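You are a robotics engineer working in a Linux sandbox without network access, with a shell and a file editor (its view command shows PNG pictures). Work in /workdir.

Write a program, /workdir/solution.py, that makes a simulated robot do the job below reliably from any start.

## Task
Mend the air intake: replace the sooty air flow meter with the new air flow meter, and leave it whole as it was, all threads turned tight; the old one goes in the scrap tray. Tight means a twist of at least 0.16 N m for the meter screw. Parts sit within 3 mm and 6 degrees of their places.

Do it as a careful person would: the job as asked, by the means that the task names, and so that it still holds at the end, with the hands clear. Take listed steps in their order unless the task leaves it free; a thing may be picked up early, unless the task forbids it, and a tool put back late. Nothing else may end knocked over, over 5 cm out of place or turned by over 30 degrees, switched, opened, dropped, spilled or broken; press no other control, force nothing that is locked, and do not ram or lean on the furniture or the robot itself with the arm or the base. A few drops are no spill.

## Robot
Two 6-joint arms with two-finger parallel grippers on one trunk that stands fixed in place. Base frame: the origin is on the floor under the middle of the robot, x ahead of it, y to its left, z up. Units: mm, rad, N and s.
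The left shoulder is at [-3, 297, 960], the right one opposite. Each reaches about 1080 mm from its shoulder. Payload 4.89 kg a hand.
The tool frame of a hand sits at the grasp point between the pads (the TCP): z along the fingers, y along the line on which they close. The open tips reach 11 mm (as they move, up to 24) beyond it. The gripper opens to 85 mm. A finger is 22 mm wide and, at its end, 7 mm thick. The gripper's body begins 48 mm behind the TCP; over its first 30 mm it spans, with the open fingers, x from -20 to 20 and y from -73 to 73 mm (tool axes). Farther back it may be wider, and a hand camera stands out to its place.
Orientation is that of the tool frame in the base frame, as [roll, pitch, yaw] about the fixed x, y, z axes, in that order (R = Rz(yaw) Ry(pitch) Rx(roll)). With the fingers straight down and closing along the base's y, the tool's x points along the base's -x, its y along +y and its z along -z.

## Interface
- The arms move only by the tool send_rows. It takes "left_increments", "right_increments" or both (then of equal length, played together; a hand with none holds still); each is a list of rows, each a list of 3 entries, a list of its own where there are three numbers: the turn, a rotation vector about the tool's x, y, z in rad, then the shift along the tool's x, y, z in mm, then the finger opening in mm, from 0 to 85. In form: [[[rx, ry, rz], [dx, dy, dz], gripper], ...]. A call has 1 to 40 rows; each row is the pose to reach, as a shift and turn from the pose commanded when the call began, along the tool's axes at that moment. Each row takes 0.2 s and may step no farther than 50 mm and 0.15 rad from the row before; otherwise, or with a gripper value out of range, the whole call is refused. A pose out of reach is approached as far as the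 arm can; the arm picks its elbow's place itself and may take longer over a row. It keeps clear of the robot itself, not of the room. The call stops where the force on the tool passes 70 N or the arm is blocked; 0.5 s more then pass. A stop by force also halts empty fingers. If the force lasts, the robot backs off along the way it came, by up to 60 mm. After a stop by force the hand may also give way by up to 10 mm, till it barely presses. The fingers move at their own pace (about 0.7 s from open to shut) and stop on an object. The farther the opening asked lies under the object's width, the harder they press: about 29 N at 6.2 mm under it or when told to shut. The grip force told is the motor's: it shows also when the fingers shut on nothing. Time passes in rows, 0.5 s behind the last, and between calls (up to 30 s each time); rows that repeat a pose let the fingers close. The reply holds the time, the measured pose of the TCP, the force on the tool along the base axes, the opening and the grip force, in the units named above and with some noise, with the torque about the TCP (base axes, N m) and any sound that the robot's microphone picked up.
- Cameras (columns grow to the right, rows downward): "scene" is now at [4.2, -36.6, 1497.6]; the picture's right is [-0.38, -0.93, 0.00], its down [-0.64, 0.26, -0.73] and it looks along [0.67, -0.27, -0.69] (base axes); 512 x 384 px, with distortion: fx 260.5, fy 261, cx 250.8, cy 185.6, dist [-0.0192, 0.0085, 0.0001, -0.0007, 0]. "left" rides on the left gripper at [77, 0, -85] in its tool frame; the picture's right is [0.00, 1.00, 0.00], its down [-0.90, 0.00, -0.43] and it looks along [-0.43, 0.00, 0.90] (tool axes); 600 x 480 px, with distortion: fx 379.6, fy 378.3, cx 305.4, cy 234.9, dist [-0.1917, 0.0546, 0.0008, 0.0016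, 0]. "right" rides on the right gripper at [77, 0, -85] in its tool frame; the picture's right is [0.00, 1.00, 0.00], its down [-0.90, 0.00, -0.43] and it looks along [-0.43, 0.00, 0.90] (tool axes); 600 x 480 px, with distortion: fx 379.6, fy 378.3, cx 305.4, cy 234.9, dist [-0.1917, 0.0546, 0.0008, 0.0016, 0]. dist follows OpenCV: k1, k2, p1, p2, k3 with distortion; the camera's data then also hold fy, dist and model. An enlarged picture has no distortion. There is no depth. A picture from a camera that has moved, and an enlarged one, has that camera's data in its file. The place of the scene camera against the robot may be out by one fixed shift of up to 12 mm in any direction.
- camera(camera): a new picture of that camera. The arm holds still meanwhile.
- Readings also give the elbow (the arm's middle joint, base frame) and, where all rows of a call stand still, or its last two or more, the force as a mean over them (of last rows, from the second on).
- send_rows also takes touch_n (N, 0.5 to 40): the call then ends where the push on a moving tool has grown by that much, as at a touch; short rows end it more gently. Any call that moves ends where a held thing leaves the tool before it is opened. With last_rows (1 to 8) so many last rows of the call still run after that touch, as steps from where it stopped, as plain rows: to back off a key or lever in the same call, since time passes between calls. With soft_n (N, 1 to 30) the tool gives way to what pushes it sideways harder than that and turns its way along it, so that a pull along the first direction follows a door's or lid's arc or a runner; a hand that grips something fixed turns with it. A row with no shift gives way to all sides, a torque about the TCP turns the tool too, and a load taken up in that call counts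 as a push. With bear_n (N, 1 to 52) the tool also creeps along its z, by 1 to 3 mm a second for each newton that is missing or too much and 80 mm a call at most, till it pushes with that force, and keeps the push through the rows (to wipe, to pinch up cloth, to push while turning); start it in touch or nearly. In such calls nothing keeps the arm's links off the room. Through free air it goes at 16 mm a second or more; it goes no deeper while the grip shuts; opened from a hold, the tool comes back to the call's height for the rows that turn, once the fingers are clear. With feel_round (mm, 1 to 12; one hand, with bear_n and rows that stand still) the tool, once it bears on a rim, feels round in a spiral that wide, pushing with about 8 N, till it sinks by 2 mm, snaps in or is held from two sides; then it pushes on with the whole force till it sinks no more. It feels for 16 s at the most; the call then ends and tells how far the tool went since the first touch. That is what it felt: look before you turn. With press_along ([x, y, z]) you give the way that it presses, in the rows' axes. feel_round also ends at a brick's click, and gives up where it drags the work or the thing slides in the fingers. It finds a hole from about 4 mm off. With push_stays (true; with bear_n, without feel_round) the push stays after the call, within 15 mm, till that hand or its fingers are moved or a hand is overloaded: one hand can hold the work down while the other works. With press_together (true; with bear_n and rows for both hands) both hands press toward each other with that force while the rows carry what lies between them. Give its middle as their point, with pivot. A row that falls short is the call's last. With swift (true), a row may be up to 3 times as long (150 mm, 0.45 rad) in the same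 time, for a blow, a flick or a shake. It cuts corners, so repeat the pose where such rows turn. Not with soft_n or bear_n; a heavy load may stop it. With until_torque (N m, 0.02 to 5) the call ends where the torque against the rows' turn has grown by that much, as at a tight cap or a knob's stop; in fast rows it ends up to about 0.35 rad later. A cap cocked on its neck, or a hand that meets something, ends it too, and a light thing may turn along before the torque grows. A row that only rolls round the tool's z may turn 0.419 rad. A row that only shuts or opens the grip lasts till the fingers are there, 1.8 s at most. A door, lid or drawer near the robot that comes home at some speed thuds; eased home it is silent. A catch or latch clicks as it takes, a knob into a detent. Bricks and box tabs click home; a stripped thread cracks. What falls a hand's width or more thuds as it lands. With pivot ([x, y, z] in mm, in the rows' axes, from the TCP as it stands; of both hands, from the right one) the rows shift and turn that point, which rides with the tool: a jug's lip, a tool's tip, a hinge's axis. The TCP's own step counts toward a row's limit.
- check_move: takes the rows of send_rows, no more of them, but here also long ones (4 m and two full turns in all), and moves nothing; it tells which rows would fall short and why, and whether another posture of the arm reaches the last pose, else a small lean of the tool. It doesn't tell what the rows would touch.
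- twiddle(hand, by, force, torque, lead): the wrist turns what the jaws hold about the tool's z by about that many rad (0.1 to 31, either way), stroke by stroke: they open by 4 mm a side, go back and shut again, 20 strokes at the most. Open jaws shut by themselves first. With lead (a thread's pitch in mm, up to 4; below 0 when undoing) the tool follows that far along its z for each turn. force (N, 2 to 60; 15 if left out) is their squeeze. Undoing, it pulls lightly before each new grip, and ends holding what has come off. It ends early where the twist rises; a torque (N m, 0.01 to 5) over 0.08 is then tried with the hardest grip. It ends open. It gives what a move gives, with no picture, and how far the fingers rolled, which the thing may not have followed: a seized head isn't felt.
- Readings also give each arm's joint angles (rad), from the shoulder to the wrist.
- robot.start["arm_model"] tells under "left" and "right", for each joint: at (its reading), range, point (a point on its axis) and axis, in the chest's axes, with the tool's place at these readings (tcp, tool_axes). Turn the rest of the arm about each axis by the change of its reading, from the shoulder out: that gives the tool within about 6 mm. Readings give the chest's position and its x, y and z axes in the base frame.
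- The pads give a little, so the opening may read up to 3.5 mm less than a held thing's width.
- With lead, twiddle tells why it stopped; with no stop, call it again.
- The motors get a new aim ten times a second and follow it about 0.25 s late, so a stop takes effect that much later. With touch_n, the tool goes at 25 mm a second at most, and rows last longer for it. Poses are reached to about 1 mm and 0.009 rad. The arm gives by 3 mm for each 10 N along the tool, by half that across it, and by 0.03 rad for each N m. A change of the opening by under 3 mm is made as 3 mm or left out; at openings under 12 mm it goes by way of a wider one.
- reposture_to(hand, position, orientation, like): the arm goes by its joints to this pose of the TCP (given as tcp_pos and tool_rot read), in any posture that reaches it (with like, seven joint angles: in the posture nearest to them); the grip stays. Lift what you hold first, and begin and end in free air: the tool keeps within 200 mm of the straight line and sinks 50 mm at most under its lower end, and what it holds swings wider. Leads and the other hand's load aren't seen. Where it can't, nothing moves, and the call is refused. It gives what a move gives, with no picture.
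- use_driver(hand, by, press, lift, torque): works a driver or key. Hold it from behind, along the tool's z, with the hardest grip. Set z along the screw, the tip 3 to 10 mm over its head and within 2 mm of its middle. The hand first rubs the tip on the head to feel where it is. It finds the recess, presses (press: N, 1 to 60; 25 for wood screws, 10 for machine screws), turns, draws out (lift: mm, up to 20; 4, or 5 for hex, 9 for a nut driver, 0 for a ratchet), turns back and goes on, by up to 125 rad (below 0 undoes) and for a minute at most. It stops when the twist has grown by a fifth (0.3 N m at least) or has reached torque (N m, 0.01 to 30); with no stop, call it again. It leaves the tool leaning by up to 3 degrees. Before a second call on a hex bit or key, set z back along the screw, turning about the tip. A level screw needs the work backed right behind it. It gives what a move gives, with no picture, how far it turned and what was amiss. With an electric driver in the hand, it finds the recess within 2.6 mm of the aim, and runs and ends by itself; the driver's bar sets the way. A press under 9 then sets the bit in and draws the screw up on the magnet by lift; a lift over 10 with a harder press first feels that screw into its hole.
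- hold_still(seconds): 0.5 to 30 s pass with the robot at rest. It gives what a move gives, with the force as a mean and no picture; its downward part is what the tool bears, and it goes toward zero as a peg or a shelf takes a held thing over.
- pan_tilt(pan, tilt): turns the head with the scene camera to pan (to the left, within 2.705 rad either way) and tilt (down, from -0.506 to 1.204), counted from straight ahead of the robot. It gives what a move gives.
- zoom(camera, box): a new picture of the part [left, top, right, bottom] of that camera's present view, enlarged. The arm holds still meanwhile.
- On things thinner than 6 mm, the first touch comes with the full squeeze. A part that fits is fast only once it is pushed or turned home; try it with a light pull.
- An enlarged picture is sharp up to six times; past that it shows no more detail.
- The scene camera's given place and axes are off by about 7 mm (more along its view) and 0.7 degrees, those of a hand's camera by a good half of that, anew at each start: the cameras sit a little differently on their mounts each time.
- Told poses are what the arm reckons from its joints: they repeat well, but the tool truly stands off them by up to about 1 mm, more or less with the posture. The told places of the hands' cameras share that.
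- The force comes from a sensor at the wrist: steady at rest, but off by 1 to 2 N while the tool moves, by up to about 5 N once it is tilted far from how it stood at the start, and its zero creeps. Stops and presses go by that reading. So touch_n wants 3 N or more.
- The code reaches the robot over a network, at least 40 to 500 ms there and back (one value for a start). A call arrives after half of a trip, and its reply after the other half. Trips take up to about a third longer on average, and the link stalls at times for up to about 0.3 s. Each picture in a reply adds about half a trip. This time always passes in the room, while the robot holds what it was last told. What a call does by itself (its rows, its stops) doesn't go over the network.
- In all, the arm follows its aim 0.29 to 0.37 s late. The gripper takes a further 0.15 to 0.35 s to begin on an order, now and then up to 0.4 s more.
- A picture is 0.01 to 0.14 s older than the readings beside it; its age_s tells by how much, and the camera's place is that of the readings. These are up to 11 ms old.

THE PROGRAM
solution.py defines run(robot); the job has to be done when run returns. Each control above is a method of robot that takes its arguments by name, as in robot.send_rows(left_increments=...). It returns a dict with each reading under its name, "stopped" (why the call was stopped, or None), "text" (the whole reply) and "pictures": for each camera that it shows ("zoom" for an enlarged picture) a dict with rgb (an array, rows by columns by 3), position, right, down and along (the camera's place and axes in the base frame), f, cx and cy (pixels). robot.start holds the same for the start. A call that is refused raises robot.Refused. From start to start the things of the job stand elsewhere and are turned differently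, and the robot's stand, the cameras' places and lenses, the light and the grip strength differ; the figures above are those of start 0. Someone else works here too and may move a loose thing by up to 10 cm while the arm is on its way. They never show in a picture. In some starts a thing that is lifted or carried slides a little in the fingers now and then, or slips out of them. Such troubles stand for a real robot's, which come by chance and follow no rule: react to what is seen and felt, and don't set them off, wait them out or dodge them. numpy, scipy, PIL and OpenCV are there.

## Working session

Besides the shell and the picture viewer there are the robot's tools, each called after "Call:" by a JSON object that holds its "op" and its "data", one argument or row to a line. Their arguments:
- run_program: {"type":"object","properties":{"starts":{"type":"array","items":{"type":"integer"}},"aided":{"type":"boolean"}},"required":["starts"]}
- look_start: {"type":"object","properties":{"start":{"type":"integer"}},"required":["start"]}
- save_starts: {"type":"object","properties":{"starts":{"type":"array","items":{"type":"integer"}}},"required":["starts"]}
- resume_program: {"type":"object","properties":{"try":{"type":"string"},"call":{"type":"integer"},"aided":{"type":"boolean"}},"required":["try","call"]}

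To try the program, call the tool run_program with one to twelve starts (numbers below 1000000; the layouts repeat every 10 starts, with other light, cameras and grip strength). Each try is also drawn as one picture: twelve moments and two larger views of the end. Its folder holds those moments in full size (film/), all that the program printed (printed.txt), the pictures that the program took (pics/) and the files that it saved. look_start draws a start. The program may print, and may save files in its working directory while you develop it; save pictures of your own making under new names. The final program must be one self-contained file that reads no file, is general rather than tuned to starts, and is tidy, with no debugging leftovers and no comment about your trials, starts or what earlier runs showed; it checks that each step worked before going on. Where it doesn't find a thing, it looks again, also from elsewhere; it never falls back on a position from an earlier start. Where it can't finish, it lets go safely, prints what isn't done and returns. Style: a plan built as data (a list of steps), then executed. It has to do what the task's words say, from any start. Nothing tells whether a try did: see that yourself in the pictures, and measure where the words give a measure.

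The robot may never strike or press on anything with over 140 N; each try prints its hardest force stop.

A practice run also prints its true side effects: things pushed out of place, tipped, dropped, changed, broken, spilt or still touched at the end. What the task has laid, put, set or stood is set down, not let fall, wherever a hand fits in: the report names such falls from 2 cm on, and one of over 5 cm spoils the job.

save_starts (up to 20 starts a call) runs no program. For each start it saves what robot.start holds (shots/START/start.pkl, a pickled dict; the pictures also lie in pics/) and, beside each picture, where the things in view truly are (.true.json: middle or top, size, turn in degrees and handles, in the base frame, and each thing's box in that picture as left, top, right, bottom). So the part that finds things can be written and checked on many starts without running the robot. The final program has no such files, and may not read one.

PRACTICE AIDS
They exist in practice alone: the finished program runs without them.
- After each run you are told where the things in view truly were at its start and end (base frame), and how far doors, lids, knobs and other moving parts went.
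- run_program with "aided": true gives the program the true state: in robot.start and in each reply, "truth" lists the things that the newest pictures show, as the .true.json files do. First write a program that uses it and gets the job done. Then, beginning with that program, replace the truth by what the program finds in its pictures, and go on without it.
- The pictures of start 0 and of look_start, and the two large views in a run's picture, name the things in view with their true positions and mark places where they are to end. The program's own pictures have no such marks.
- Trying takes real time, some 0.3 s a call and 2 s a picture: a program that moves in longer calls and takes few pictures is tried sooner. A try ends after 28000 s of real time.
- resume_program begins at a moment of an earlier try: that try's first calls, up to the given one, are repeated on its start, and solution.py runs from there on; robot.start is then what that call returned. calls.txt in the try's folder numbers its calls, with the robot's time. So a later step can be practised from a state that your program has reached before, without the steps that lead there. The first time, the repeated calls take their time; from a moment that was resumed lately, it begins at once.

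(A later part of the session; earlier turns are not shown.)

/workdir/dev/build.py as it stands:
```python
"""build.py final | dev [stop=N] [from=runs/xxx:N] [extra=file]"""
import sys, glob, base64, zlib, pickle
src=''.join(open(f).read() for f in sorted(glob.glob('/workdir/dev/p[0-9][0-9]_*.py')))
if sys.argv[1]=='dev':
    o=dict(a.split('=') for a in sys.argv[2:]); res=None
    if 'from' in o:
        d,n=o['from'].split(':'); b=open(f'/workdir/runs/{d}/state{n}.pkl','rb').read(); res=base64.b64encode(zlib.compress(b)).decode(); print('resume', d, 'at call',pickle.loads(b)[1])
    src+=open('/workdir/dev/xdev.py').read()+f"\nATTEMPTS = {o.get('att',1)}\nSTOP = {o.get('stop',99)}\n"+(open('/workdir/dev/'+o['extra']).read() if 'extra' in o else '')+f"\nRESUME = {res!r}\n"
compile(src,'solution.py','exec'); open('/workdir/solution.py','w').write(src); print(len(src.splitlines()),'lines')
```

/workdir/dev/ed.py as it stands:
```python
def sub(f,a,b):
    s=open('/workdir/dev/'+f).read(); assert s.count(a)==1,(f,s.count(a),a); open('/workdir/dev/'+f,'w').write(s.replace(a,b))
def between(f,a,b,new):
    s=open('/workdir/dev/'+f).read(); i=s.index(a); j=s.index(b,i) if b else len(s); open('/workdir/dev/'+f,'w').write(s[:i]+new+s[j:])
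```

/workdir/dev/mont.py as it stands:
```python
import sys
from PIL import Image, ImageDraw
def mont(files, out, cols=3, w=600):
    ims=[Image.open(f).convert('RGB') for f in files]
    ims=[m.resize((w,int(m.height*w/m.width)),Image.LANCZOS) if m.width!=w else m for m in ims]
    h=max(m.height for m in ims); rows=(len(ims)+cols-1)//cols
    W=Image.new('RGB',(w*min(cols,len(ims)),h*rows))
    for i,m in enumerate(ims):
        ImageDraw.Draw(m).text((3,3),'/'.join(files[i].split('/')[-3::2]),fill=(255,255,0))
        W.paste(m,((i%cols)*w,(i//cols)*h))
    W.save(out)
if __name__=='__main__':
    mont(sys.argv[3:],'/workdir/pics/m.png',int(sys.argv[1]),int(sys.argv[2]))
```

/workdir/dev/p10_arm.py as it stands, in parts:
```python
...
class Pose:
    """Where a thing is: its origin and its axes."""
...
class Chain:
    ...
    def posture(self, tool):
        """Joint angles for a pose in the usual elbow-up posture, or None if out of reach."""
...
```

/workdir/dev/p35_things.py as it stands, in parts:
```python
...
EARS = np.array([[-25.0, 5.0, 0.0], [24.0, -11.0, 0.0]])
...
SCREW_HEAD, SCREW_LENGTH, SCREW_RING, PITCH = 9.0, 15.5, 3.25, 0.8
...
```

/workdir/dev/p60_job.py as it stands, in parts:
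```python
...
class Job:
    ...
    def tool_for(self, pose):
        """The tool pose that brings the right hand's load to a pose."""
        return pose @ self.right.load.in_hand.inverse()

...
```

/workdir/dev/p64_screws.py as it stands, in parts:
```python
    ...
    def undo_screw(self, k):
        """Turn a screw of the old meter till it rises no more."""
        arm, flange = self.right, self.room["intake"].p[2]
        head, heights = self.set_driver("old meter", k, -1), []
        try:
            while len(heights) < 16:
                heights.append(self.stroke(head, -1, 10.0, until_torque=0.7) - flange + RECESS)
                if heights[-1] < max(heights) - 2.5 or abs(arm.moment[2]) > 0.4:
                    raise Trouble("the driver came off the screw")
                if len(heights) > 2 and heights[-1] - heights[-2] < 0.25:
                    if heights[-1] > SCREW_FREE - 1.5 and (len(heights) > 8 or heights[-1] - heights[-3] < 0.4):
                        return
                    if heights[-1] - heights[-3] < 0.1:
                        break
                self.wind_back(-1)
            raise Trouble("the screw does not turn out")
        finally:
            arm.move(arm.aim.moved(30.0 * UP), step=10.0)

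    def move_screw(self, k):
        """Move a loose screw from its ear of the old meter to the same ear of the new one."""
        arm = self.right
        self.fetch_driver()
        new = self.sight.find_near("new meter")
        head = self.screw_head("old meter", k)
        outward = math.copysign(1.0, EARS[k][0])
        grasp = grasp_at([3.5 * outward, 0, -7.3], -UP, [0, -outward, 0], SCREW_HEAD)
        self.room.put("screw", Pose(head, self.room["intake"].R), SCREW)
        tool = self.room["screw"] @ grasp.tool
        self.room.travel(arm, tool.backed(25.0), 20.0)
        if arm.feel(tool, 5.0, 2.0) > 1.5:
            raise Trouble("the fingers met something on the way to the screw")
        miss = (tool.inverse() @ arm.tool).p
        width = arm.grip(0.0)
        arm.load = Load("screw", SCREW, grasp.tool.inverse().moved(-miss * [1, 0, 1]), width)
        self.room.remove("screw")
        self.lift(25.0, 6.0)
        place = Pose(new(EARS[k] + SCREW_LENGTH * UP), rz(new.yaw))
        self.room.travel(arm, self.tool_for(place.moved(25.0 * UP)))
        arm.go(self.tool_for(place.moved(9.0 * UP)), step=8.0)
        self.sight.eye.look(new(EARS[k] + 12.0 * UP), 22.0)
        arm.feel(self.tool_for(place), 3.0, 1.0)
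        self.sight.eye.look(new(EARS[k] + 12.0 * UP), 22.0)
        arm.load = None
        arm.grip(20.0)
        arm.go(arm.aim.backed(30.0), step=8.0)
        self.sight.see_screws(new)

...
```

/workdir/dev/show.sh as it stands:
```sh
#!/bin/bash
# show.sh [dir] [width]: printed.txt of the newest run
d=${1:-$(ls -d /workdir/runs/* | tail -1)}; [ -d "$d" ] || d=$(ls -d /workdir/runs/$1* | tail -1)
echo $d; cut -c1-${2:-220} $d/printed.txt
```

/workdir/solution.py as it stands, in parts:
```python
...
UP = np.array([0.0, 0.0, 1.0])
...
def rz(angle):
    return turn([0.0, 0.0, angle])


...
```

```bash
/workdir/dev/show.sh "" 200
```

```text
/workdir/runs/021_start5
[  73  175.5] ==== 7 undo the first screw
[  76  178.1] inspect_driver [] -> [P([  1.     0.22 105.56] y180.0 t178.7), 0.99]  
[  80  189.4] see_screws [P([ 813.12 -269.41  835.92] y-44.9 t0.0)] -> [[[ 798.96 -248.26  847.06], [ 822.27 -294.03  847.01]], [V, V]]  
[  83  203.2] stroke [[ 798.96 -248.26  847.06], -1, 10.00] -> 843.23 r p=[ 798.3 -247.2  948.8] f=[-2.  -0.1  8.7] m=[ 0.03  0.   -0.02] w=26.9 q5=-2.35 
[  85  211.7] stroke [[ 798.96 -248.26  847.06], -1, 10.00] -> 843.54 r p=[ 798.4 -247.1  949.1] f=[-1.9 -0.9  8.8] m=[ 0.07  0.06 -0.03] w=26.9 q5=-2.35 
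[  87  220.3] stroke [[ 798.96 -248.26  847.06], -1, 10.00] -> 844.44 r p=[ 798.2 -247.   950. ] f=[-1.5 -0.4 10.2] m=[ 0.01  0.19 -0.02] w=26.9 q5=-2.35 
[  89  228.7] stroke [[ 798.96 -248.26  847.06], -1, 10.00] -> 844.74 r p=[ 798.  -247.4  950.3] f=[-2.3 -0.9 10. ] m=[0.1  0.14 0.  ] w=26.9 q5=-2.35 
[  91  237.6] stroke [[ 798.96 -248.26  847.06], -1, 10.00] -> 845.44 r p=[ 798.6 -246.8  951. ] f=[-2.  -0.4  8.1] m=[ 0.02  0.17 -0.02] w=26.9 q5=-2.35 
[  93  246.1] stroke [[ 798.96 -248.26  847.06], -1, 10.00] -> 846.04 r p=[ 798.1 -247.5  951.6] f=[-0.5 -0.3  8.3] m=[-0.04  0.19 -0.02] w=26.9 q5=-2.35 
[  95  254.7] stroke [[ 798.96 -248.26  847.06], -1, 10.00] -> 846.54 r p=[ 798.2 -247.1  952.1] f=[-1.4 -1.3 10.3] m=[-0.11  0.14  0.  ] w=26.9 q5=-2.35 
[  97  263.3] stroke [[ 798.96 -248.26  847.06], -1, 10.00] -> 847.44 r p=[ 798.2 -247.3  953. ] f=[-1.1 -0.3  8.8] m=[-0.01  0.09 -0.03] w=26.9 q5=-2.35 
[  99  272.0] stroke [[ 798.96 -248.26  847.06], -1, 10.00] -> 847.44 r p=[ 798.5 -247.4  953. ] f=[-1.2 -0.1 10. ] m=[-0.06  0.11  0.  ] w=26.9 q5=-2.35 
[ 100  273.5] ==== 8 undo the second screw
[ 103  277.4] inspect_driver [] -> [P([  1.22  -0.   106.49] y-180.0 t177.9), 0.98]  
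[ 107  288.3] see_screws [P([ 813.12 -269.41  835.92] y-44.9 t0.0)] -> [[[ 799.39 -247.99  851.25], [ 822.46 -294.12  846.59]], [V, V]]  
[ 110  297.7] stroke [[ 822.46 -294.12  846.59], -1, 10.00] -> 842.21 r p=[ 821.6 -293.   948.7] f=[-1.3 -0.3  8.4] m=[-0.03  0.15 -0.03] w=26.9 q5=-2.35 
[ 112  306.4] stroke [[ 822.46 -294.12  846.59], -1, 10.00] -> 842.81 r p=[ 821.6 -293.2  949.3] f=[-2.  -0.3  8. ] m=[ 0.04  0.04 -0.03] w=26.9 q5=-2.35 
[ 114  314.9] stroke [[ 822.46 -294.12  846.59], -1, 10.00] -> 843.32 r p=[ 821.4 -293.   949.8] f=[-2.1 -0.3  8.3] m=[ 0.03  0.04 -0.02] w=26.9 q5=-2.35 
[ 116  323.7] stroke [[ 822.46 -294.12  846.59], -1, 10.00] -> 843.91 r p=[ 821.6 -292.9  950.4] f=[-1.9  0.  10. ] m=[-0.03  0.09 -0.06] w=26.9 q5=-2.34 
[ 118  332.2] stroke [[ 822.46 -294.12  846.59], -1, 10.00] -> 844.51 r p=[ 821.4 -293.1  951. ] f=[-2.8  0.2 10.7] m=[-0.01  0.25 -0.01] w=26.9 q5=-2.35 
[ 120  340.6] stroke [[ 822.46 -294.12  846.59], -1, 10.00] -> 845.21 r p=[ 821.5 -293.5  951.7] f=[-1.3 -0.1  8.3] m=[-0.09  0.04 -0.05] w=26.9 q5=-2.35 
[ 122  349.3] stroke [[ 822.46 -294.12  846.59], -1, 10.00] -> 845.71 r p=[ 821.7 -293.   952.2] f=[-1.4  0.8  7.8] m=[-0.12  0.11 -0.02] w=26.9 q5=-2.35 
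[ 124  357.8] stroke [[ 822.46 -294.12  846.59], -1, 10.00] -> 846.31 r p=[ 822.  -293.3  952.8] f=[-2.2  0.3  7.9] m=[-0.04  0.   -0.02] w=26.9 q5=-2.35 
[ 126  366.5] stroke [[ 822.46 -294.12  846.59], -1, 10.00] -> 846.41 r p=[ 821.9 -293.3  952.9] f=[-1.2  0.1 10.3] m=[-0.02  0.11 -0.02] w=26.9 q5=-2.35 
[ 127  368.1] ==== 9 move the first screw to the new meter
[ 127  368.1]   place_for_load [[P([451.08  40.26 805.92] y-180.0 t0.0), P([451.08  40.26 805.92] y-120.0 t0.0), P([451.08  40.26 805.92] y-60.0 t0.0), P([451.08  40.26 805.92] y0.0 t0.0)..6], 1.70] -
[ 129  376.5]   feel [P([450.    37.9  912.39] y-120.0 t177.9), 6.00, 5.00] -> -0.19 r p=[450.3  37.4 912.2] f=[-0.9  0.1 -0.1] m=[-0.02 -0.13 -0.02] w=26.9 q5=-0.42 
[ 130  378.4]   grip [0.00] -> 5.70 l p=[451.2  47.8 846.4] f=[ 1.1 -2.  -2.9] m=[-0.33 -0.23 -0.08] w=5.7 q5=-1.47 
[ 131  380.1]     grip [40.90] -> 40.70 r p=[450.4  37.5 912.2] f=[-0.7  0.4  1. ] m=[-0.06 -0.09 -0.01] w=40.7 q5=-0.41 
[ 132  382.1]   let_go [] -> None  
[ 132  382.1] pass_driver [] -> None  
[ 136  391.5] find_near [new meter] -> P([ 601.05 -134.79  791.43] y-165.2 t0.5)  
[ 136  391.5]      shares [0.81]
[ 140  400.2] see_screws [P([ 813.12 -269.41  835.92] y-44.9 t0.0)] -> [[[ 799.25 -247.98  850.98], [ 822.65 -294.08  850.81]], [V, V]]  
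[ 142  409.1] feel [P([ 796.77 -245.51  867.64] y135.1 t180.0), 5.00, 2.00] -> 0.17 r p=[ 796.8 -246.   867.8] f=[-0.2  0.5  0.8] m=[-0.07 -0.04  0.  ] w=19.5 q5=0.84 
[ 143  410.6] grip [0.00] -> 9.20 r p=[ 796.8 -246.   867.9] f=[-0.4  0.7  1.1] m=[-0.1  -0.08 -0.01] w=9.2 q5=0.84 
[ 144  412.6] feel [P([ 796.78 -245.72  892.74] y135.0 t179.9), 6.00, 5.00] -> -0.06 r p=[ 796.8 -246.   892.8] f=[-0.5  0.4  0.1] m=[-0.06 -0.07 -0.02] w=9.2 q5=0.84 
move the first screw to the new meter: the right arm cannot reach [ 629. -132.  849.]
[ 145  415.5]   feel [P([ 796.79 -245.79  942.75] y135.0 t179.9), 20.00, 5.00] -> -0.25 r p=[ 796.1 -245.8  943. ] f=[ 0.3  0.6 -0.1] m=[-0.06  0.02 -0.03] w=9.2 q5=0.84 
[ 145  415.5] recover [] -> None  
[ 145  415.5] FAILED move the first screw to the new meter
[ 145  415.5] end
```

```bash
cd /workdir/dev; python3 - <<'E'
from ed import *
sub('p64_screws.py','''        place = Pose(new(EARS[k] + SCREW_LENGTH * UP), rz(new.yaw))
''','''        places = [Pose(new(EARS[k] + SCREW_LENGTH * UP), rz(new.yaw + swing)) for swing in (0.0, 0.1, -0.1, 0.2, -0.2)]
        place = next(place for place in places if arm.chain.posture(self.tool_for(place)) is not None)
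''')
sub('p64_screws.py','SCREW_FREE - 1.5','SCREW_FREE - 2.5')
E
python3 build.py dev from=021_start5:9
```

```text
resume 021_start5 at call 127
1968 lines
```

Call:
{"op": "resume_program", "data": {
  "try": "runs/021_start5",
  "call": 127,
  "aided": true
}}

```text
start 5: the program ran to its end; ended at 498 s after 53 calls; force stops 0; side effects: meter driver is still touched; picture: runs/022_start5/film.png
truly, at the start (base frame, mm): new air flow meter middle [517.0, -116.0, 757.0], turned -26.0 degrees; meter screw middle [799.0, -248.0, 837.0], turned -45.0 degrees; meter screw middle [822.0, -294.0, 837.0], turned -45.0 degrees; sooty air flow meter middle [816.0, -265.0, 822.0], turned -45.0 degrees; scrap tray top [902.0, -478.0, 744.0], turned -45.0 degrees; meter stand middle [626.0, -110.0, 765.0], turned -45.0 degrees
truly, at the end (base frame, mm): new air flow meter middle [603.0, -139.0, 777.0], turned -165.0 degrees; meter screw middle [627.0, -132.0, 798.0], turned 115.0 degrees; sooty air flow meter middle [816.0, -265.0, 822.0], turned -45.0 degrees; scrap tray top [902.0, -478.0, 744.0], turned -45.0 degrees; green screwdriver middle [451.0, 39.0, 870.0], turned 60.0 degrees; meter stand middle [626.0, -110.0, 765.0], turned -45.0 degrees; leaflet middle [1043.0, -117.0, 873.0], turned -47.0 degrees; tool stand middle [1001.0, -384.0, 770.0], turned -27.0 degrees; scrap tray middle [902.0, -478.0, 752.0], turned -45.0 degrees
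 0.01 -0.01 -0.01] w=8.8 q5=0.84 
[ 144  412.8] feel [P([ 796.74 -245.58  892.4 ] y135.1 t180.0), 6.00, 5.00] -> 0.20 r p=[ 796.5 -245.3  892.2] f=[-0.6  0.3  0.4] m=[-0.05 -0.08 -0.04] w=8.8 q5=0.84 
[ 148  422.3] feel [P([ 629.59 -131.57  823.25] y26.3 t180.0), 3.00, 1.00] -> -0.14 r p=[ 629.7 -131.4  823.1] f=[-0.2  0.4  0.5] m=[-0.07 -0.05 -0.02] w=8.8 q5=2.94 
[ 150  424.2] grip [20.00] -> 19.50 r p=[ 629.7 -131.4  823.1] f=[-0.5  0.2  0.9] m=[-0.03 -0.08 -0.02] w=19.5 q5=2.95 
[ 155  439.9] see_screws [P([ 601.14 -134.76  791.36] y-165.2 t0.4)] -> [[[ 626.91 -132.44  805.92], None], [V, V]]  
[ 155  439.9] ==== 10 move the second screw to the new meter
[ 159  447.7] find_near [new meter] -> P([ 601.05 -134.97  791.23] y-165.3 t0.7)  
[ 159  447.7]      shares [0.72]
[ 163  456.6] see_screws [P([ 813.12 -269.41  835.92] y-44.9 t0.0)] -> [[None, [ 822.74 -293.99  850.38]], [V, V]]  
[ 165  467.1] feel [P([ 825.22 -296.46  867.04] y-44.9 t180.0), 5.00, 2.00] -> -0.04 r p=[ 825.3 -296.9  867. ] f=[-1.3  0.1  1.1] m=[ 0.   -0.2  -0.01] w=19.5 q5=-2.37 
[ 166  468.7] grip [0.00] -> 8.80 r p=[ 825.2 -297.   866.9] f=[-0.6  0.4  0.5] m=[-0.04 -0.1   0.  ] w=8.8 q5=-2.37 
[ 167  470.7] feel [P([ 825.23 -296.68  892.  ] y-44.9 t179.9), 6.00, 5.00] -> 0.40 r p=[ 825.  -296.9  891.6] f=[-0.1  0.7  0.3] m=[-0.07 -0.02 -0.01] w=8.8 q5=-2.37 
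[ 171  480.6] feel [P([ 571.3  -131.19  823.28] y-165.3 t180.0), 3.00, 1.00] -> -0.18 r p=[ 571.5 -131.   823.1] f=[-0.5  0.2  1.5] m=[-0.02 -0.09  0.01] w=8.8 q5=0.03 
[ 173  482.6] grip [20.00] -> 19.50 r p=[ 571.4 -130.9  823.2] f=[-0.1  0.6  1.4] m=[-0.08 -0.03  0.01] w=19.5 q5=0.03 
[ 178  493.4] see_screws [P([ 601.05 -134.97  791.23] y-165.3 t0.7)] -> [[[ 627.   -132.34  806.34], [ 575.65 -129.9   806.28]], [V, V]]  
[ 178  493.4] ==== 11 lay the old meter in the scrap tray
[ 178  493.4] choose_grasp [old meter, <generator object meter_grasps at 0x7f75006f0820>, [P([ 911.25 -492.6   762.21] y0.0 t81.0), P([ 917.44 -490.67  762.21] y30.0 t81.0), P([ 921.85 -485.91  762.21] y60.0 t81.0), P([ 923.27 -479.58  762.21] y90.0 t81.0)..48]] -> G(w40.0 z[ 0.5   0.   -0.87] y[ 0. -1.  0.])  cpu 1.0
[ 180  497.1]   still_there [old meter] -> False  
[ 180  497.1]        shares [0.0]
[ 180  497.1] take RAISED the old meter is no longer where it was
lay the old meter in the scrap tray: the old meter is no longer where it was
[ 180  497.1] recover [] -> None  
[ 180  497.1] FAILED lay the old meter in the scrap tray
[ 180  497.1] end
```

```bash
/workdir/dev/show.sh "" 200
```

```text
/workdir/runs/022_start5
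[ 127  368.1] ==== 9 move the first screw to the new meter
[ 127  368.1]   place_for_load [[P([451.08  40.26 805.92] y-180.0 t0.0), P([451.08  40.26 805.92] y-120.0 t0.0), P([451.08  40.26 805.92] y-60.0 t0.0), P([451.08  40.26 805.92] y0.0 t0.0)..6], 1.70] -
[ 129  376.5]   feel [P([450.    37.9  912.39] y-120.0 t177.9), 6.00, 5.00] -> 0.02 r p=[450.   37.6 912.4] f=[-0.7  0.2  0.4] m=[-0.04 -0.11 -0.01] w=26.9 q5=-0.42 
[ 130  378.5]   grip [0.00] -> 5.70 l p=[451.   47.8 846.4] f=[ 0.3 -3.  -2.9] m=[-0.17 -0.18 -0.05] w=5.7 q5=-1.47 
[ 131  380.2]     grip [40.90] -> 40.70 r p=[450.1  37.7 912.5] f=[-0.8  0.5  0.2] m=[-0.05 -0.12 -0.01] w=40.7 q5=-0.42 
[ 132  382.2]   let_go [] -> None  
[ 132  382.2] pass_driver [] -> None  
[ 136  391.7] find_near [new meter] -> P([ 601.14 -134.76  791.36] y-165.2 t0.4)  
[ 136  391.7]      shares [0.88]
[ 140  400.4] see_screws [P([ 813.12 -269.41  835.92] y-44.9 t0.0)] -> [[[ 799.37 -247.83  850.85], [ 822.77 -293.95  850.94]], [V, V]]  
[ 142  409.3] feel [P([ 796.89 -245.36  867.52] y135.1 t180.0), 5.00, 2.00] -> -0.31 r p=[ 796.6 -245.8  867.2] f=[-1.   0.5  0.5] m=[-0.06 -0.16 -0.01] w=19.5 q5=0.83 
[ 143  410.9] grip [0.00] -> 8.80 r p=[ 796.5 -245.9  867.3] f=[0.  0.3 1.3] m=[ 0.01 -0.01 -0.01] w=8.8 q5=0.84 
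[ 144  412.8] feel [P([ 796.74 -245.58  892.4 ] y135.1 t180.0), 6.00, 5.00] -> 0.20 r p=[ 796.5 -245.3  892.2] f=[-0.6  0.3  0.4] m=[-0.05 -0.08 -0.04] w=8.8 q5=0.84 
[ 148  422.3] feel [P([ 629.59 -131.57  823.25] y26.3 t180.0), 3.00, 1.00] -> -0.14 r p=[ 629.7 -131.4  823.1] f=[-0.2  0.4  0.5] m=[-0.07 -0.05 -0.02] w=8.8 q5=2.94 
[ 150  424.2] grip [20.00] -> 19.50 r p=[ 629.7 -131.4  823.1] f=[-0.5  0.2  0.9] m=[-0.03 -0.08 -0.02] w=19.5 q5=2.95 
[ 155  439.9] see_screws [P([ 601.14 -134.76  791.36] y-165.2 t0.4)] -> [[[ 626.91 -132.44  805.92], None], [V, V]]  
[ 155  439.9] ==== 10 move the second screw to the new meter
[ 159  447.7] find_near [new meter] -> P([ 601.05 -134.97  791.23] y-165.3 t0.7)  
[ 159  447.7]      shares [0.72]
[ 163  456.6] see_screws [P([ 813.12 -269.41  835.92] y-44.9 t0.0)] -> [[None, [ 822.74 -293.99  850.38]], [V, V]]  
[ 165  467.1] feel [P([ 825.22 -296.46  867.04] y-44.9 t180.0), 5.00, 2.00] -> -0.04 r p=[ 825.3 -296.9  867. ] f=[-1.3  0.1  1.1] m=[ 0.   -0.2  -0.01] w=19.5 q5=-2.37 
[ 166  468.7] grip [0.00] -> 8.80 r p=[ 825.2 -297.   866.9] f=[-0.6  0.4  0.5] m=[-0.04 -0.1   0.  ] w=8.8 q5=-2.37 
[ 167  470.7] feel [P([ 825.23 -296.68  892.  ] y-44.9 t179.9), 6.00, 5.00] -> 0.40 r p=[ 825.  -296.9  891.6] f=[-0.1  0.7  0.3] m=[-0.07 -0.02 -0.01] w=8.8 q5=-2.37 
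[ 171  480.6] feel [P([ 571.3  -131.19  823.28] y-165.3 t180.0), 3.00, 1.00] -> -0.18 r p=[ 571.5 -131.   823.1] f=[-0.5  0.2  1.5] m=[-0.02 -0.09  0.01] w=8.8 q5=0.03 
[ 173  482.6] grip [20.00] -> 19.50 r p=[ 571.4 -130.9  823.2] f=[-0.1  0.6  1.4] m=[-0.08 -0.03  0.01] w=19.5 q5=0.03 
[ 178  493.4] see_screws [P([ 601.05 -134.97  791.23] y-165.3 t0.7)] -> [[[ 627.   -132.34  806.34], [ 575.65 -129.9   806.28]], [V, V]]  
[ 178  493.4] ==== 11 lay the old meter in the scrap tray
[ 178  493.4] choose_grasp [old meter, <generator object meter_grasps at 0x7f75006f0820>, [P([ 911.25 -492.6   762.21] y0.0 t81.0), P([ 917.44 -490.67  762.21] y30.0 t81.0), P([ 921.85 -485.91  762.21
[ 180  497.1]   still_there [old meter] -> False  
[ 180  497.1]        shares [0.0]
[ 180  497.1] take RAISED the old meter is no longer where it was
lay the old meter in the scrap tray: the old meter is no longer where it was
[ 180  497.1] recover [] -> None  
[ 180  497.1] FAILED lay the old meter in the scrap tray
[ 180  497.1] end
```

```bash
cd /workdir; ls runs/022_start5/pics | grep png | tr '\n' ' '; python3 dev/mont.py 4 400 $(ls runs/022_start5/pics/*zoom.png | head -17)
```

```text
170_zoom.png 173_zoom.png 175_zoom.png 177_zoom.png 185_zoom.png 187_zoom.png 192_zoom.png 194_zoom.png 196_zoom.png 198_zoom.png 200_zoom.png 202_zoom.png 210_zoom.png 212_zoom.png 217_zoom.png 219_zoom.png 221_zoom.png 
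```

View /workdir/pics/m.png

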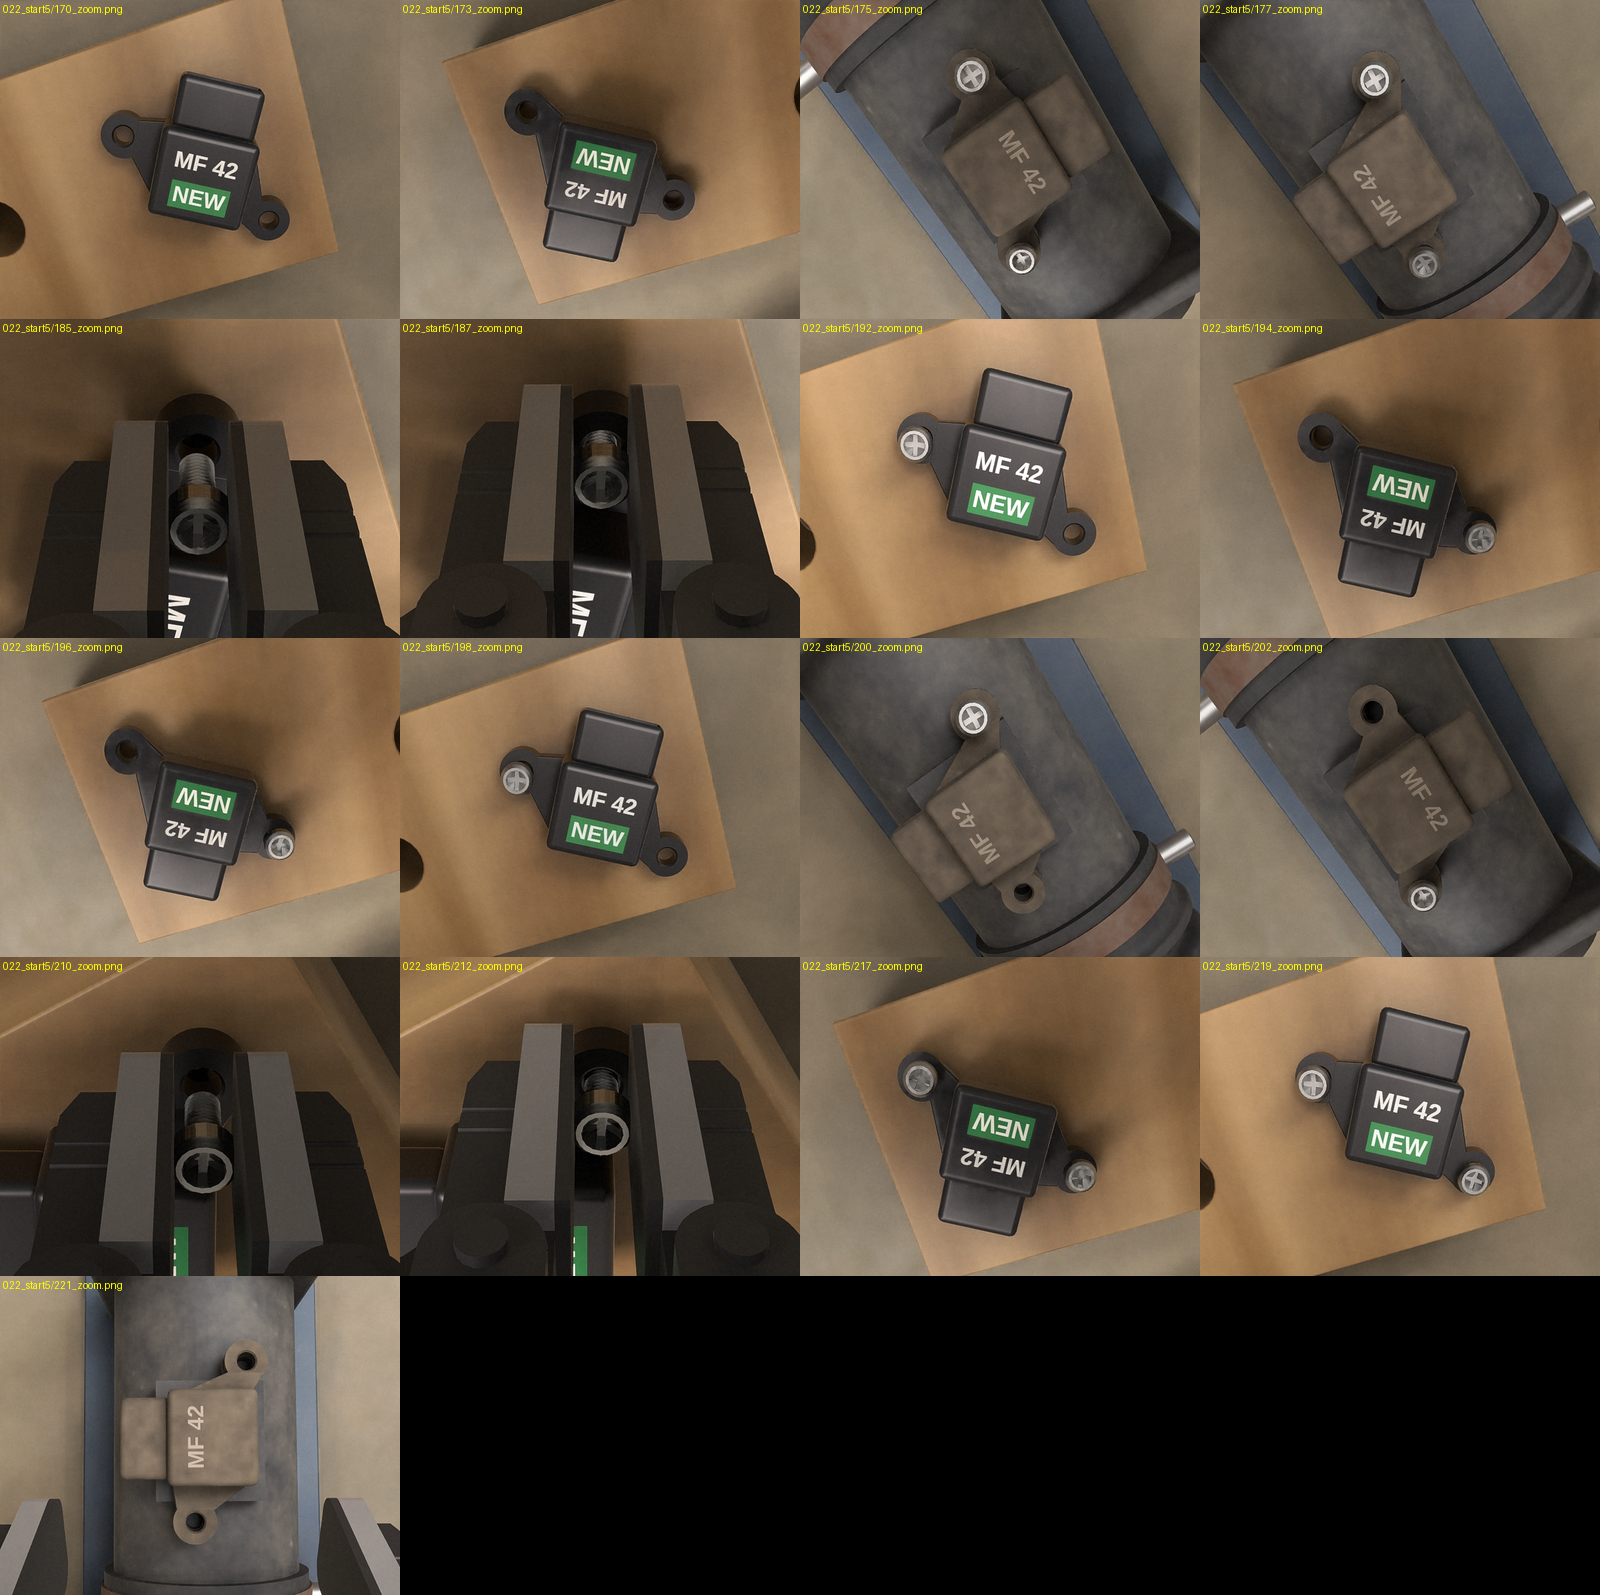

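```bash
cd /workdir/dev; wc -l *.py; cat p00_head.py p10_arm.py
```

```text
    66 base.py
     9 build.py
    14 e1.py
    18 e10.py
    44 e11.py
     9 e2.py
    24 e3.py
    29 e4.py
    17 e5.py
    15 e6.py
    25 e7.py
    17 e8.py
    22 e9.py
     4 ed.py
    12 kin2.py
    43 kin_test.py
    22 lib.py
    13 mont.py
    12 p00_head.py
   272 p10_arm.py
   182 p20_view.py
    39 p25_eye.py
   280 p30_shape.py
   107 p35_things.py
   150 p40_room.py
   319 p50_sight.py
   220 p60_job.py
   105 p62_driver.py
   124 p64_screws.py
    44 p90_plan.py
    19 t1.py
    14 t10.py
    46 t11.py
    40 t12.py
    21 t13.py
    26 t2.py
    39 t3.py
    18 t4.py
     7 t5.py
    16 t6.py
    25 t7.py
    32 t8.py
     8 t9.py
    31 x1.py
    10 x2.py
   109 xdev.py
    23 xtra.py
  2741 total
"""Replace the sooty air flow meter of the air intake with the new one."""
import collections
import functools
import itertools
import math

import cv2
import numpy as np
from scipy import ndimage
from scipy.optimize import least_squares
from scipy.spatial import ConvexHull
from scipy.spatial.transform import Rotation


# ---------------------------------------------------------------- geometry

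UP = np.array([0.0, 0.0, 1.0])
CAMERA_AT = np.array([77.0, 0.0, -85.0])
GIVE = 0.3  # mm that an arm gives along the tool for each N


class Trouble(Exception):
    """A step did not work out."""


class Slipped(Trouble):
    """The thing in the fingers has left them, at about the given pose."""

    def __init__(self, name, pose):
        super().__init__(f"the {name} slipped out of the fingers")
        self.name, self.pose = name, pose


def unit(v):
    v = np.asarray(v, float)
    return v / np.linalg.norm(v)


def turn(vector):
    return Rotation.from_rotvec(vector).as_matrix()


def turn_of(matrix):
    return Rotation.from_matrix(matrix).as_rotvec()


def rz(angle):
    return turn([0.0, 0.0, angle])


def heading(yaw):
    return np.array([math.cos(yaw), math.sin(yaw), 0.0])


def yaw_of(v):
    return math.atan2(v[1], v[0])


def wrap(angle, period=2 * math.pi):
    return (angle + period / 2) % period - period / 2


def flat(v):
    return np.array([v[0], v[1], 0.0])


def at_height(p, z):
    return np.array([p[0], p[1], z])


def facing(yaw, lean=0.0):
    """Tool axes with the fingers down, leaning towards yaw, and the camera behind them."""
    return rz(yaw + math.pi) @ np.diag([1.0, -1.0, -1.0]) @ turn([0.0, -lean, 0.0])


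def finger_reach(width):
    """How far the finger tips stand beyond the TCP at this opening."""
    return 24.0 - 57.15 + math.sqrt(57.15 ** 2 - (width / 2 - 6.5) ** 2)


class Pose:
    """Where a thing is: its origin and its axes."""

    def __init__(self, p, R=None):
        self.p, self.R = np.array(p, float), np.eye(3) if R is None else np.array(R, float)

    def __call__(self, points):
        return np.asarray(points, float) @ self.R.T + self.p

    def __matmul__(self, other):
        return Pose(self(other.p), self.R @ other.R)

    def inverse(self):
        return Pose(-self.p @ self.R, self.R.T)

    @property
    def yaw(self):
        return yaw_of(self.R[:, 0])

    @property
    def tilt(self):
        return math.acos(min(1.0, max(-1.0, self.R[2, 2])))

    def moved(self, shift):
        return Pose(self.p + shift, self.R)

    def backed(self, distance):
        """The same pose, that far back along its own z."""
        return self.moved(-distance * self.R[:, 2])


class Chain:
    """Kinematics of one arm, from the model that the robot gives."""

    def __init__(self, model, chest, axes):
        self.used = [i for i, a in enumerate(model["axis"]) if np.linalg.norm(a) > 0.5]
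        self.zero = np.array(model["at"])[self.used]
        self.range = np.array(model["range"])[self.used]
        self.points = np.array(model["point"])[self.used] @ axes + chest
        self.axes = np.array([unit(model["axis"][i]) for i in self.used]) @ axes
        self.tcp = np.array(model["tcp"]) @ axes + chest
        self.tool = Rotation.from_matrix(axes.T @ np.array(model["tool_axes"]).T).as_matrix()
        self.roll_sign = math.copysign(1.0, self.axes[5] @ self.tool[:, 2])
        self.span = np.linalg.norm(np.diff(np.vstack([self.points[1:], self.tcp]), axis=0), axis=1).sum()

    def forward(self, q):
        turns = turn(self.axes * (q - self.zero)[:, None])
        R, t, points, axes = np.eye(3), np.zeros(3), [], []
        for point, axis, step in zip(self.points, self.axes, turns):
            points.append(R @ point + t)
            axes.append(R @ axis)
            t = t + R @ (point - step @ point)
            R = R @ step
        return R @ self.tcp + t, R @ self.tool, np.array(points), np.array(axes)

    def solve(self, tool, q):
        """Joint angles near q for a pose, or None. The last joint is left unbounded."""
        low, high = self.range[:, 0].copy(), self.range[:, 1].copy()
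        low[2], low[5], high[5] = 0.12, -20.0, 20.0
        q = np.clip(q, low, high)
        for _ in range(40):
            here, axes_now, points, axes = self.forward(q)
            miss = np.r_[tool.p - here, 300 * turn_of(tool.R @ axes_now.T)]
            if np.linalg.norm(miss) < 0.3:
                return q
            J = np.c_[np.cross(axes, here - points), 300 * axes].T
            step = np.linalg.solve(J.T @ J + 25 * np.eye(6), J.T @ miss)
            q = np.clip(q + step * min(1.0, 0.4 / np.abs(step).max()), low, high)
        return None

    def allows(self, q, margin=0.04):
        return q is not None and np.all(q > self.range[:, 0] + margin) and np.all(q < self.range[:, 1] - margin)

    def posture(self, tool):
        """Joint angles for a pose in the usual elbow-up posture, or None if out of reach."""
        if np.linalg.norm(tool.p - self.points[1]) > self.span:
            return None
        q = self.solve(tool, self.zero)
        if q is not None:
            q[5] = wrap(q[5])
        return q if self.allows(q, 0.08) else None

    def line(self, start, q, goal):
        """A straight move as a function of 0 to 1, rolled the way round that the last joint
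        allows, and the angle that it turns through."""
        z = start.R.T @ goal.R[:, 2]
        swing = np.cross(UP, z)
        swing *= math.atan2(np.linalg.norm(swing), z[2]) / max(np.linalg.norm(swing), 1e-9)
        roll = turn_of((start.R @ turn(swing)).T @ goal.R)[2]

        def along(s):
            return Pose(start.p + s * (goal.p - start.p), start.R @ turn(s * swing) @ rz(s * roll))

        if abs(q[5]) + abs(roll) + np.linalg.norm(swing) > 2.0:
            for s in (0.25, 0.5, 0.75, 1.0):
                solved = self.solve(along(s), q)
                q = q if solved is None else solved
            if abs(q[5]) > math.pi:
                roll -= math.copysign(2 * math.pi, q[5]) * self.roll_sign
        return along, math.hypot(np.linalg.norm(swing), roll)


# ---------------------------------------------------------------- one arm

class Arm:
    """One arm with its gripper: moves in base coordinates and keeps the newest readings."""

    def __init__(self, robot, side):
        self.robot, self.side = robot, side
        start = robot.start
        self.chain = Chain(start["arm_model"][side], np.array(start["chest position"], float),
                           np.array(start["chest axes"], float))
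        self.base = flat(self.chain.points[0])
        self.read(start)
        self.opening = min(85.0, self.width)
        self.aim, self.landings = self.tool, 1
        self.load = self.stopped = None

    def read(self, reply):
        self.tool = Pose(reply[self.side + "_tcp_pos"],
                         Rotation.from_euler("xyz", reply[self.side + "_tool_rot"]).as_matrix())
        self.force = np.array(reply[self.side + "_contact_force"], float)
        self.moment = np.array(reply[self.side + "_moment"], float)
        self.width = float(reply[self.side + "_width"])
        self.q = np.array(reply[self.side + "_joint angles"], float)[self.chain.used]
        return reply

    def call(self, name, **arguments):
        """Use a control that moves this arm; raises Slipped if its load has gone."""
        try:
            reply = self.read(getattr(self.robot, name)(**arguments))
        except self.robot.Refused as refusal:
            raise Trouble(f"the robot refused {name}: {refusal}")
        self.aim, self.landings, self.stopped = self.tool, 1, reply["stopped"]
        self.check_load()
        return reply

    def check_load(self):
        if self.load and self.width < 0.6 * self.load.width:
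            lost, self.load = self.load, None
            raise Slipped(lost.name, self.tool @ lost.in_hand)

    def send(self, rows, **options):
        """Play rows of (turn, shift) in the tool's axes. Each call lands a little off its aim,
        so the commanded pose is tracked as a running mean of the landings."""
        aim, landings = self.aim @ Pose(rows[-1][1], turn(rows[-1][0])), self.landings
        rows = [[[float(x) for x in r], [float(x) for x in d], self.opening] for r, d in rows]
        reply = self.call("send_rows", **{self.side + "_increments": rows}, **options)
        off, twist = self.tool.p - aim.p, turn_of(aim.R.T @ self.tool.R)
        if reply["stopped"]:
            return reply
        if "bear_n" in options:
            self.aim, self.landings = aim.backed(-(off - GIVE * self.force) @ aim.R[:, 2]), landings
        elif np.linalg.norm(off) < 1.6 and np.linalg.norm(twist) < 0.025:
            self.landings = min(landings + 1, 4)
            self.aim = Pose(aim.p + off / self.landings, aim.R @ turn(twist / self.landings))
        return reply

    def move(self, *goals, step=45.0, pace=0.14, **options):
        """Go along straight lines through some poses; returns why it stopped, or None."""
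        poses, start, q = [], self.aim, self.q
        for goal in goals:
            along, angle = self.chain.line(start, q, goal)
            n = max(1, math.ceil(max(np.linalg.norm(goal.p - start.p) / step, angle / pace)))
            poses += [along(k / n) for k in range(1, n + 1)]
            start, q = goal, self.chain.posture(goal)
            q = self.q if q is None else q
        while poses:
            rows = [self.aim.inverse() @ pose for pose in poses[:40]]
            poses = poses[40:]
            stopped = self.send([(turn_of(row.R), row.p) for row in rows], **options)["stopped"]
            if stopped:
                return stopped
        return None

    def go(self, *goals, **options):
        """A move through free air, which has to arrive."""
        for way in (goals, goals[-1:]):
            stopped = self.move(*way, **options)
            if stopped:
                raise Trouble(f"the {self.side} arm was stopped: {stopped}")
            miss = goals[-1].inverse() @ self.tool
            if np.linalg.norm(miss.p) < 2.5 and np.linalg.norm(turn_of(miss.R)) < 0.03:
                return
            if np.linalg.norm(miss.p) > 30.0 or np.linalg.norm(turn_of(miss.R)) > 0.3:
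                break
        raise Trouble(f"the {self.side} arm does not reach {np.round(goals[-1].p)}")

    def feel(self, goal, force=5.0, step=3.0):
        """Go towards a pose till something is touched; returns how far short it stopped."""
        start = self.tool.p
        self.move(goal, step=step, touch_n=force)
        return float((goal.p - self.tool.p) @ unit(goal.p - start))

    def grip(self, opening):
        self.opening = float(opening)
        self.send([(np.zeros(3), np.zeros(3))])
        return self.width

    def rest(self, seconds=0.5):
        """The mean force while the robot stands still."""
        self.read(self.robot.hold_still(seconds=seconds))
        self.check_load()
        return self.force
```

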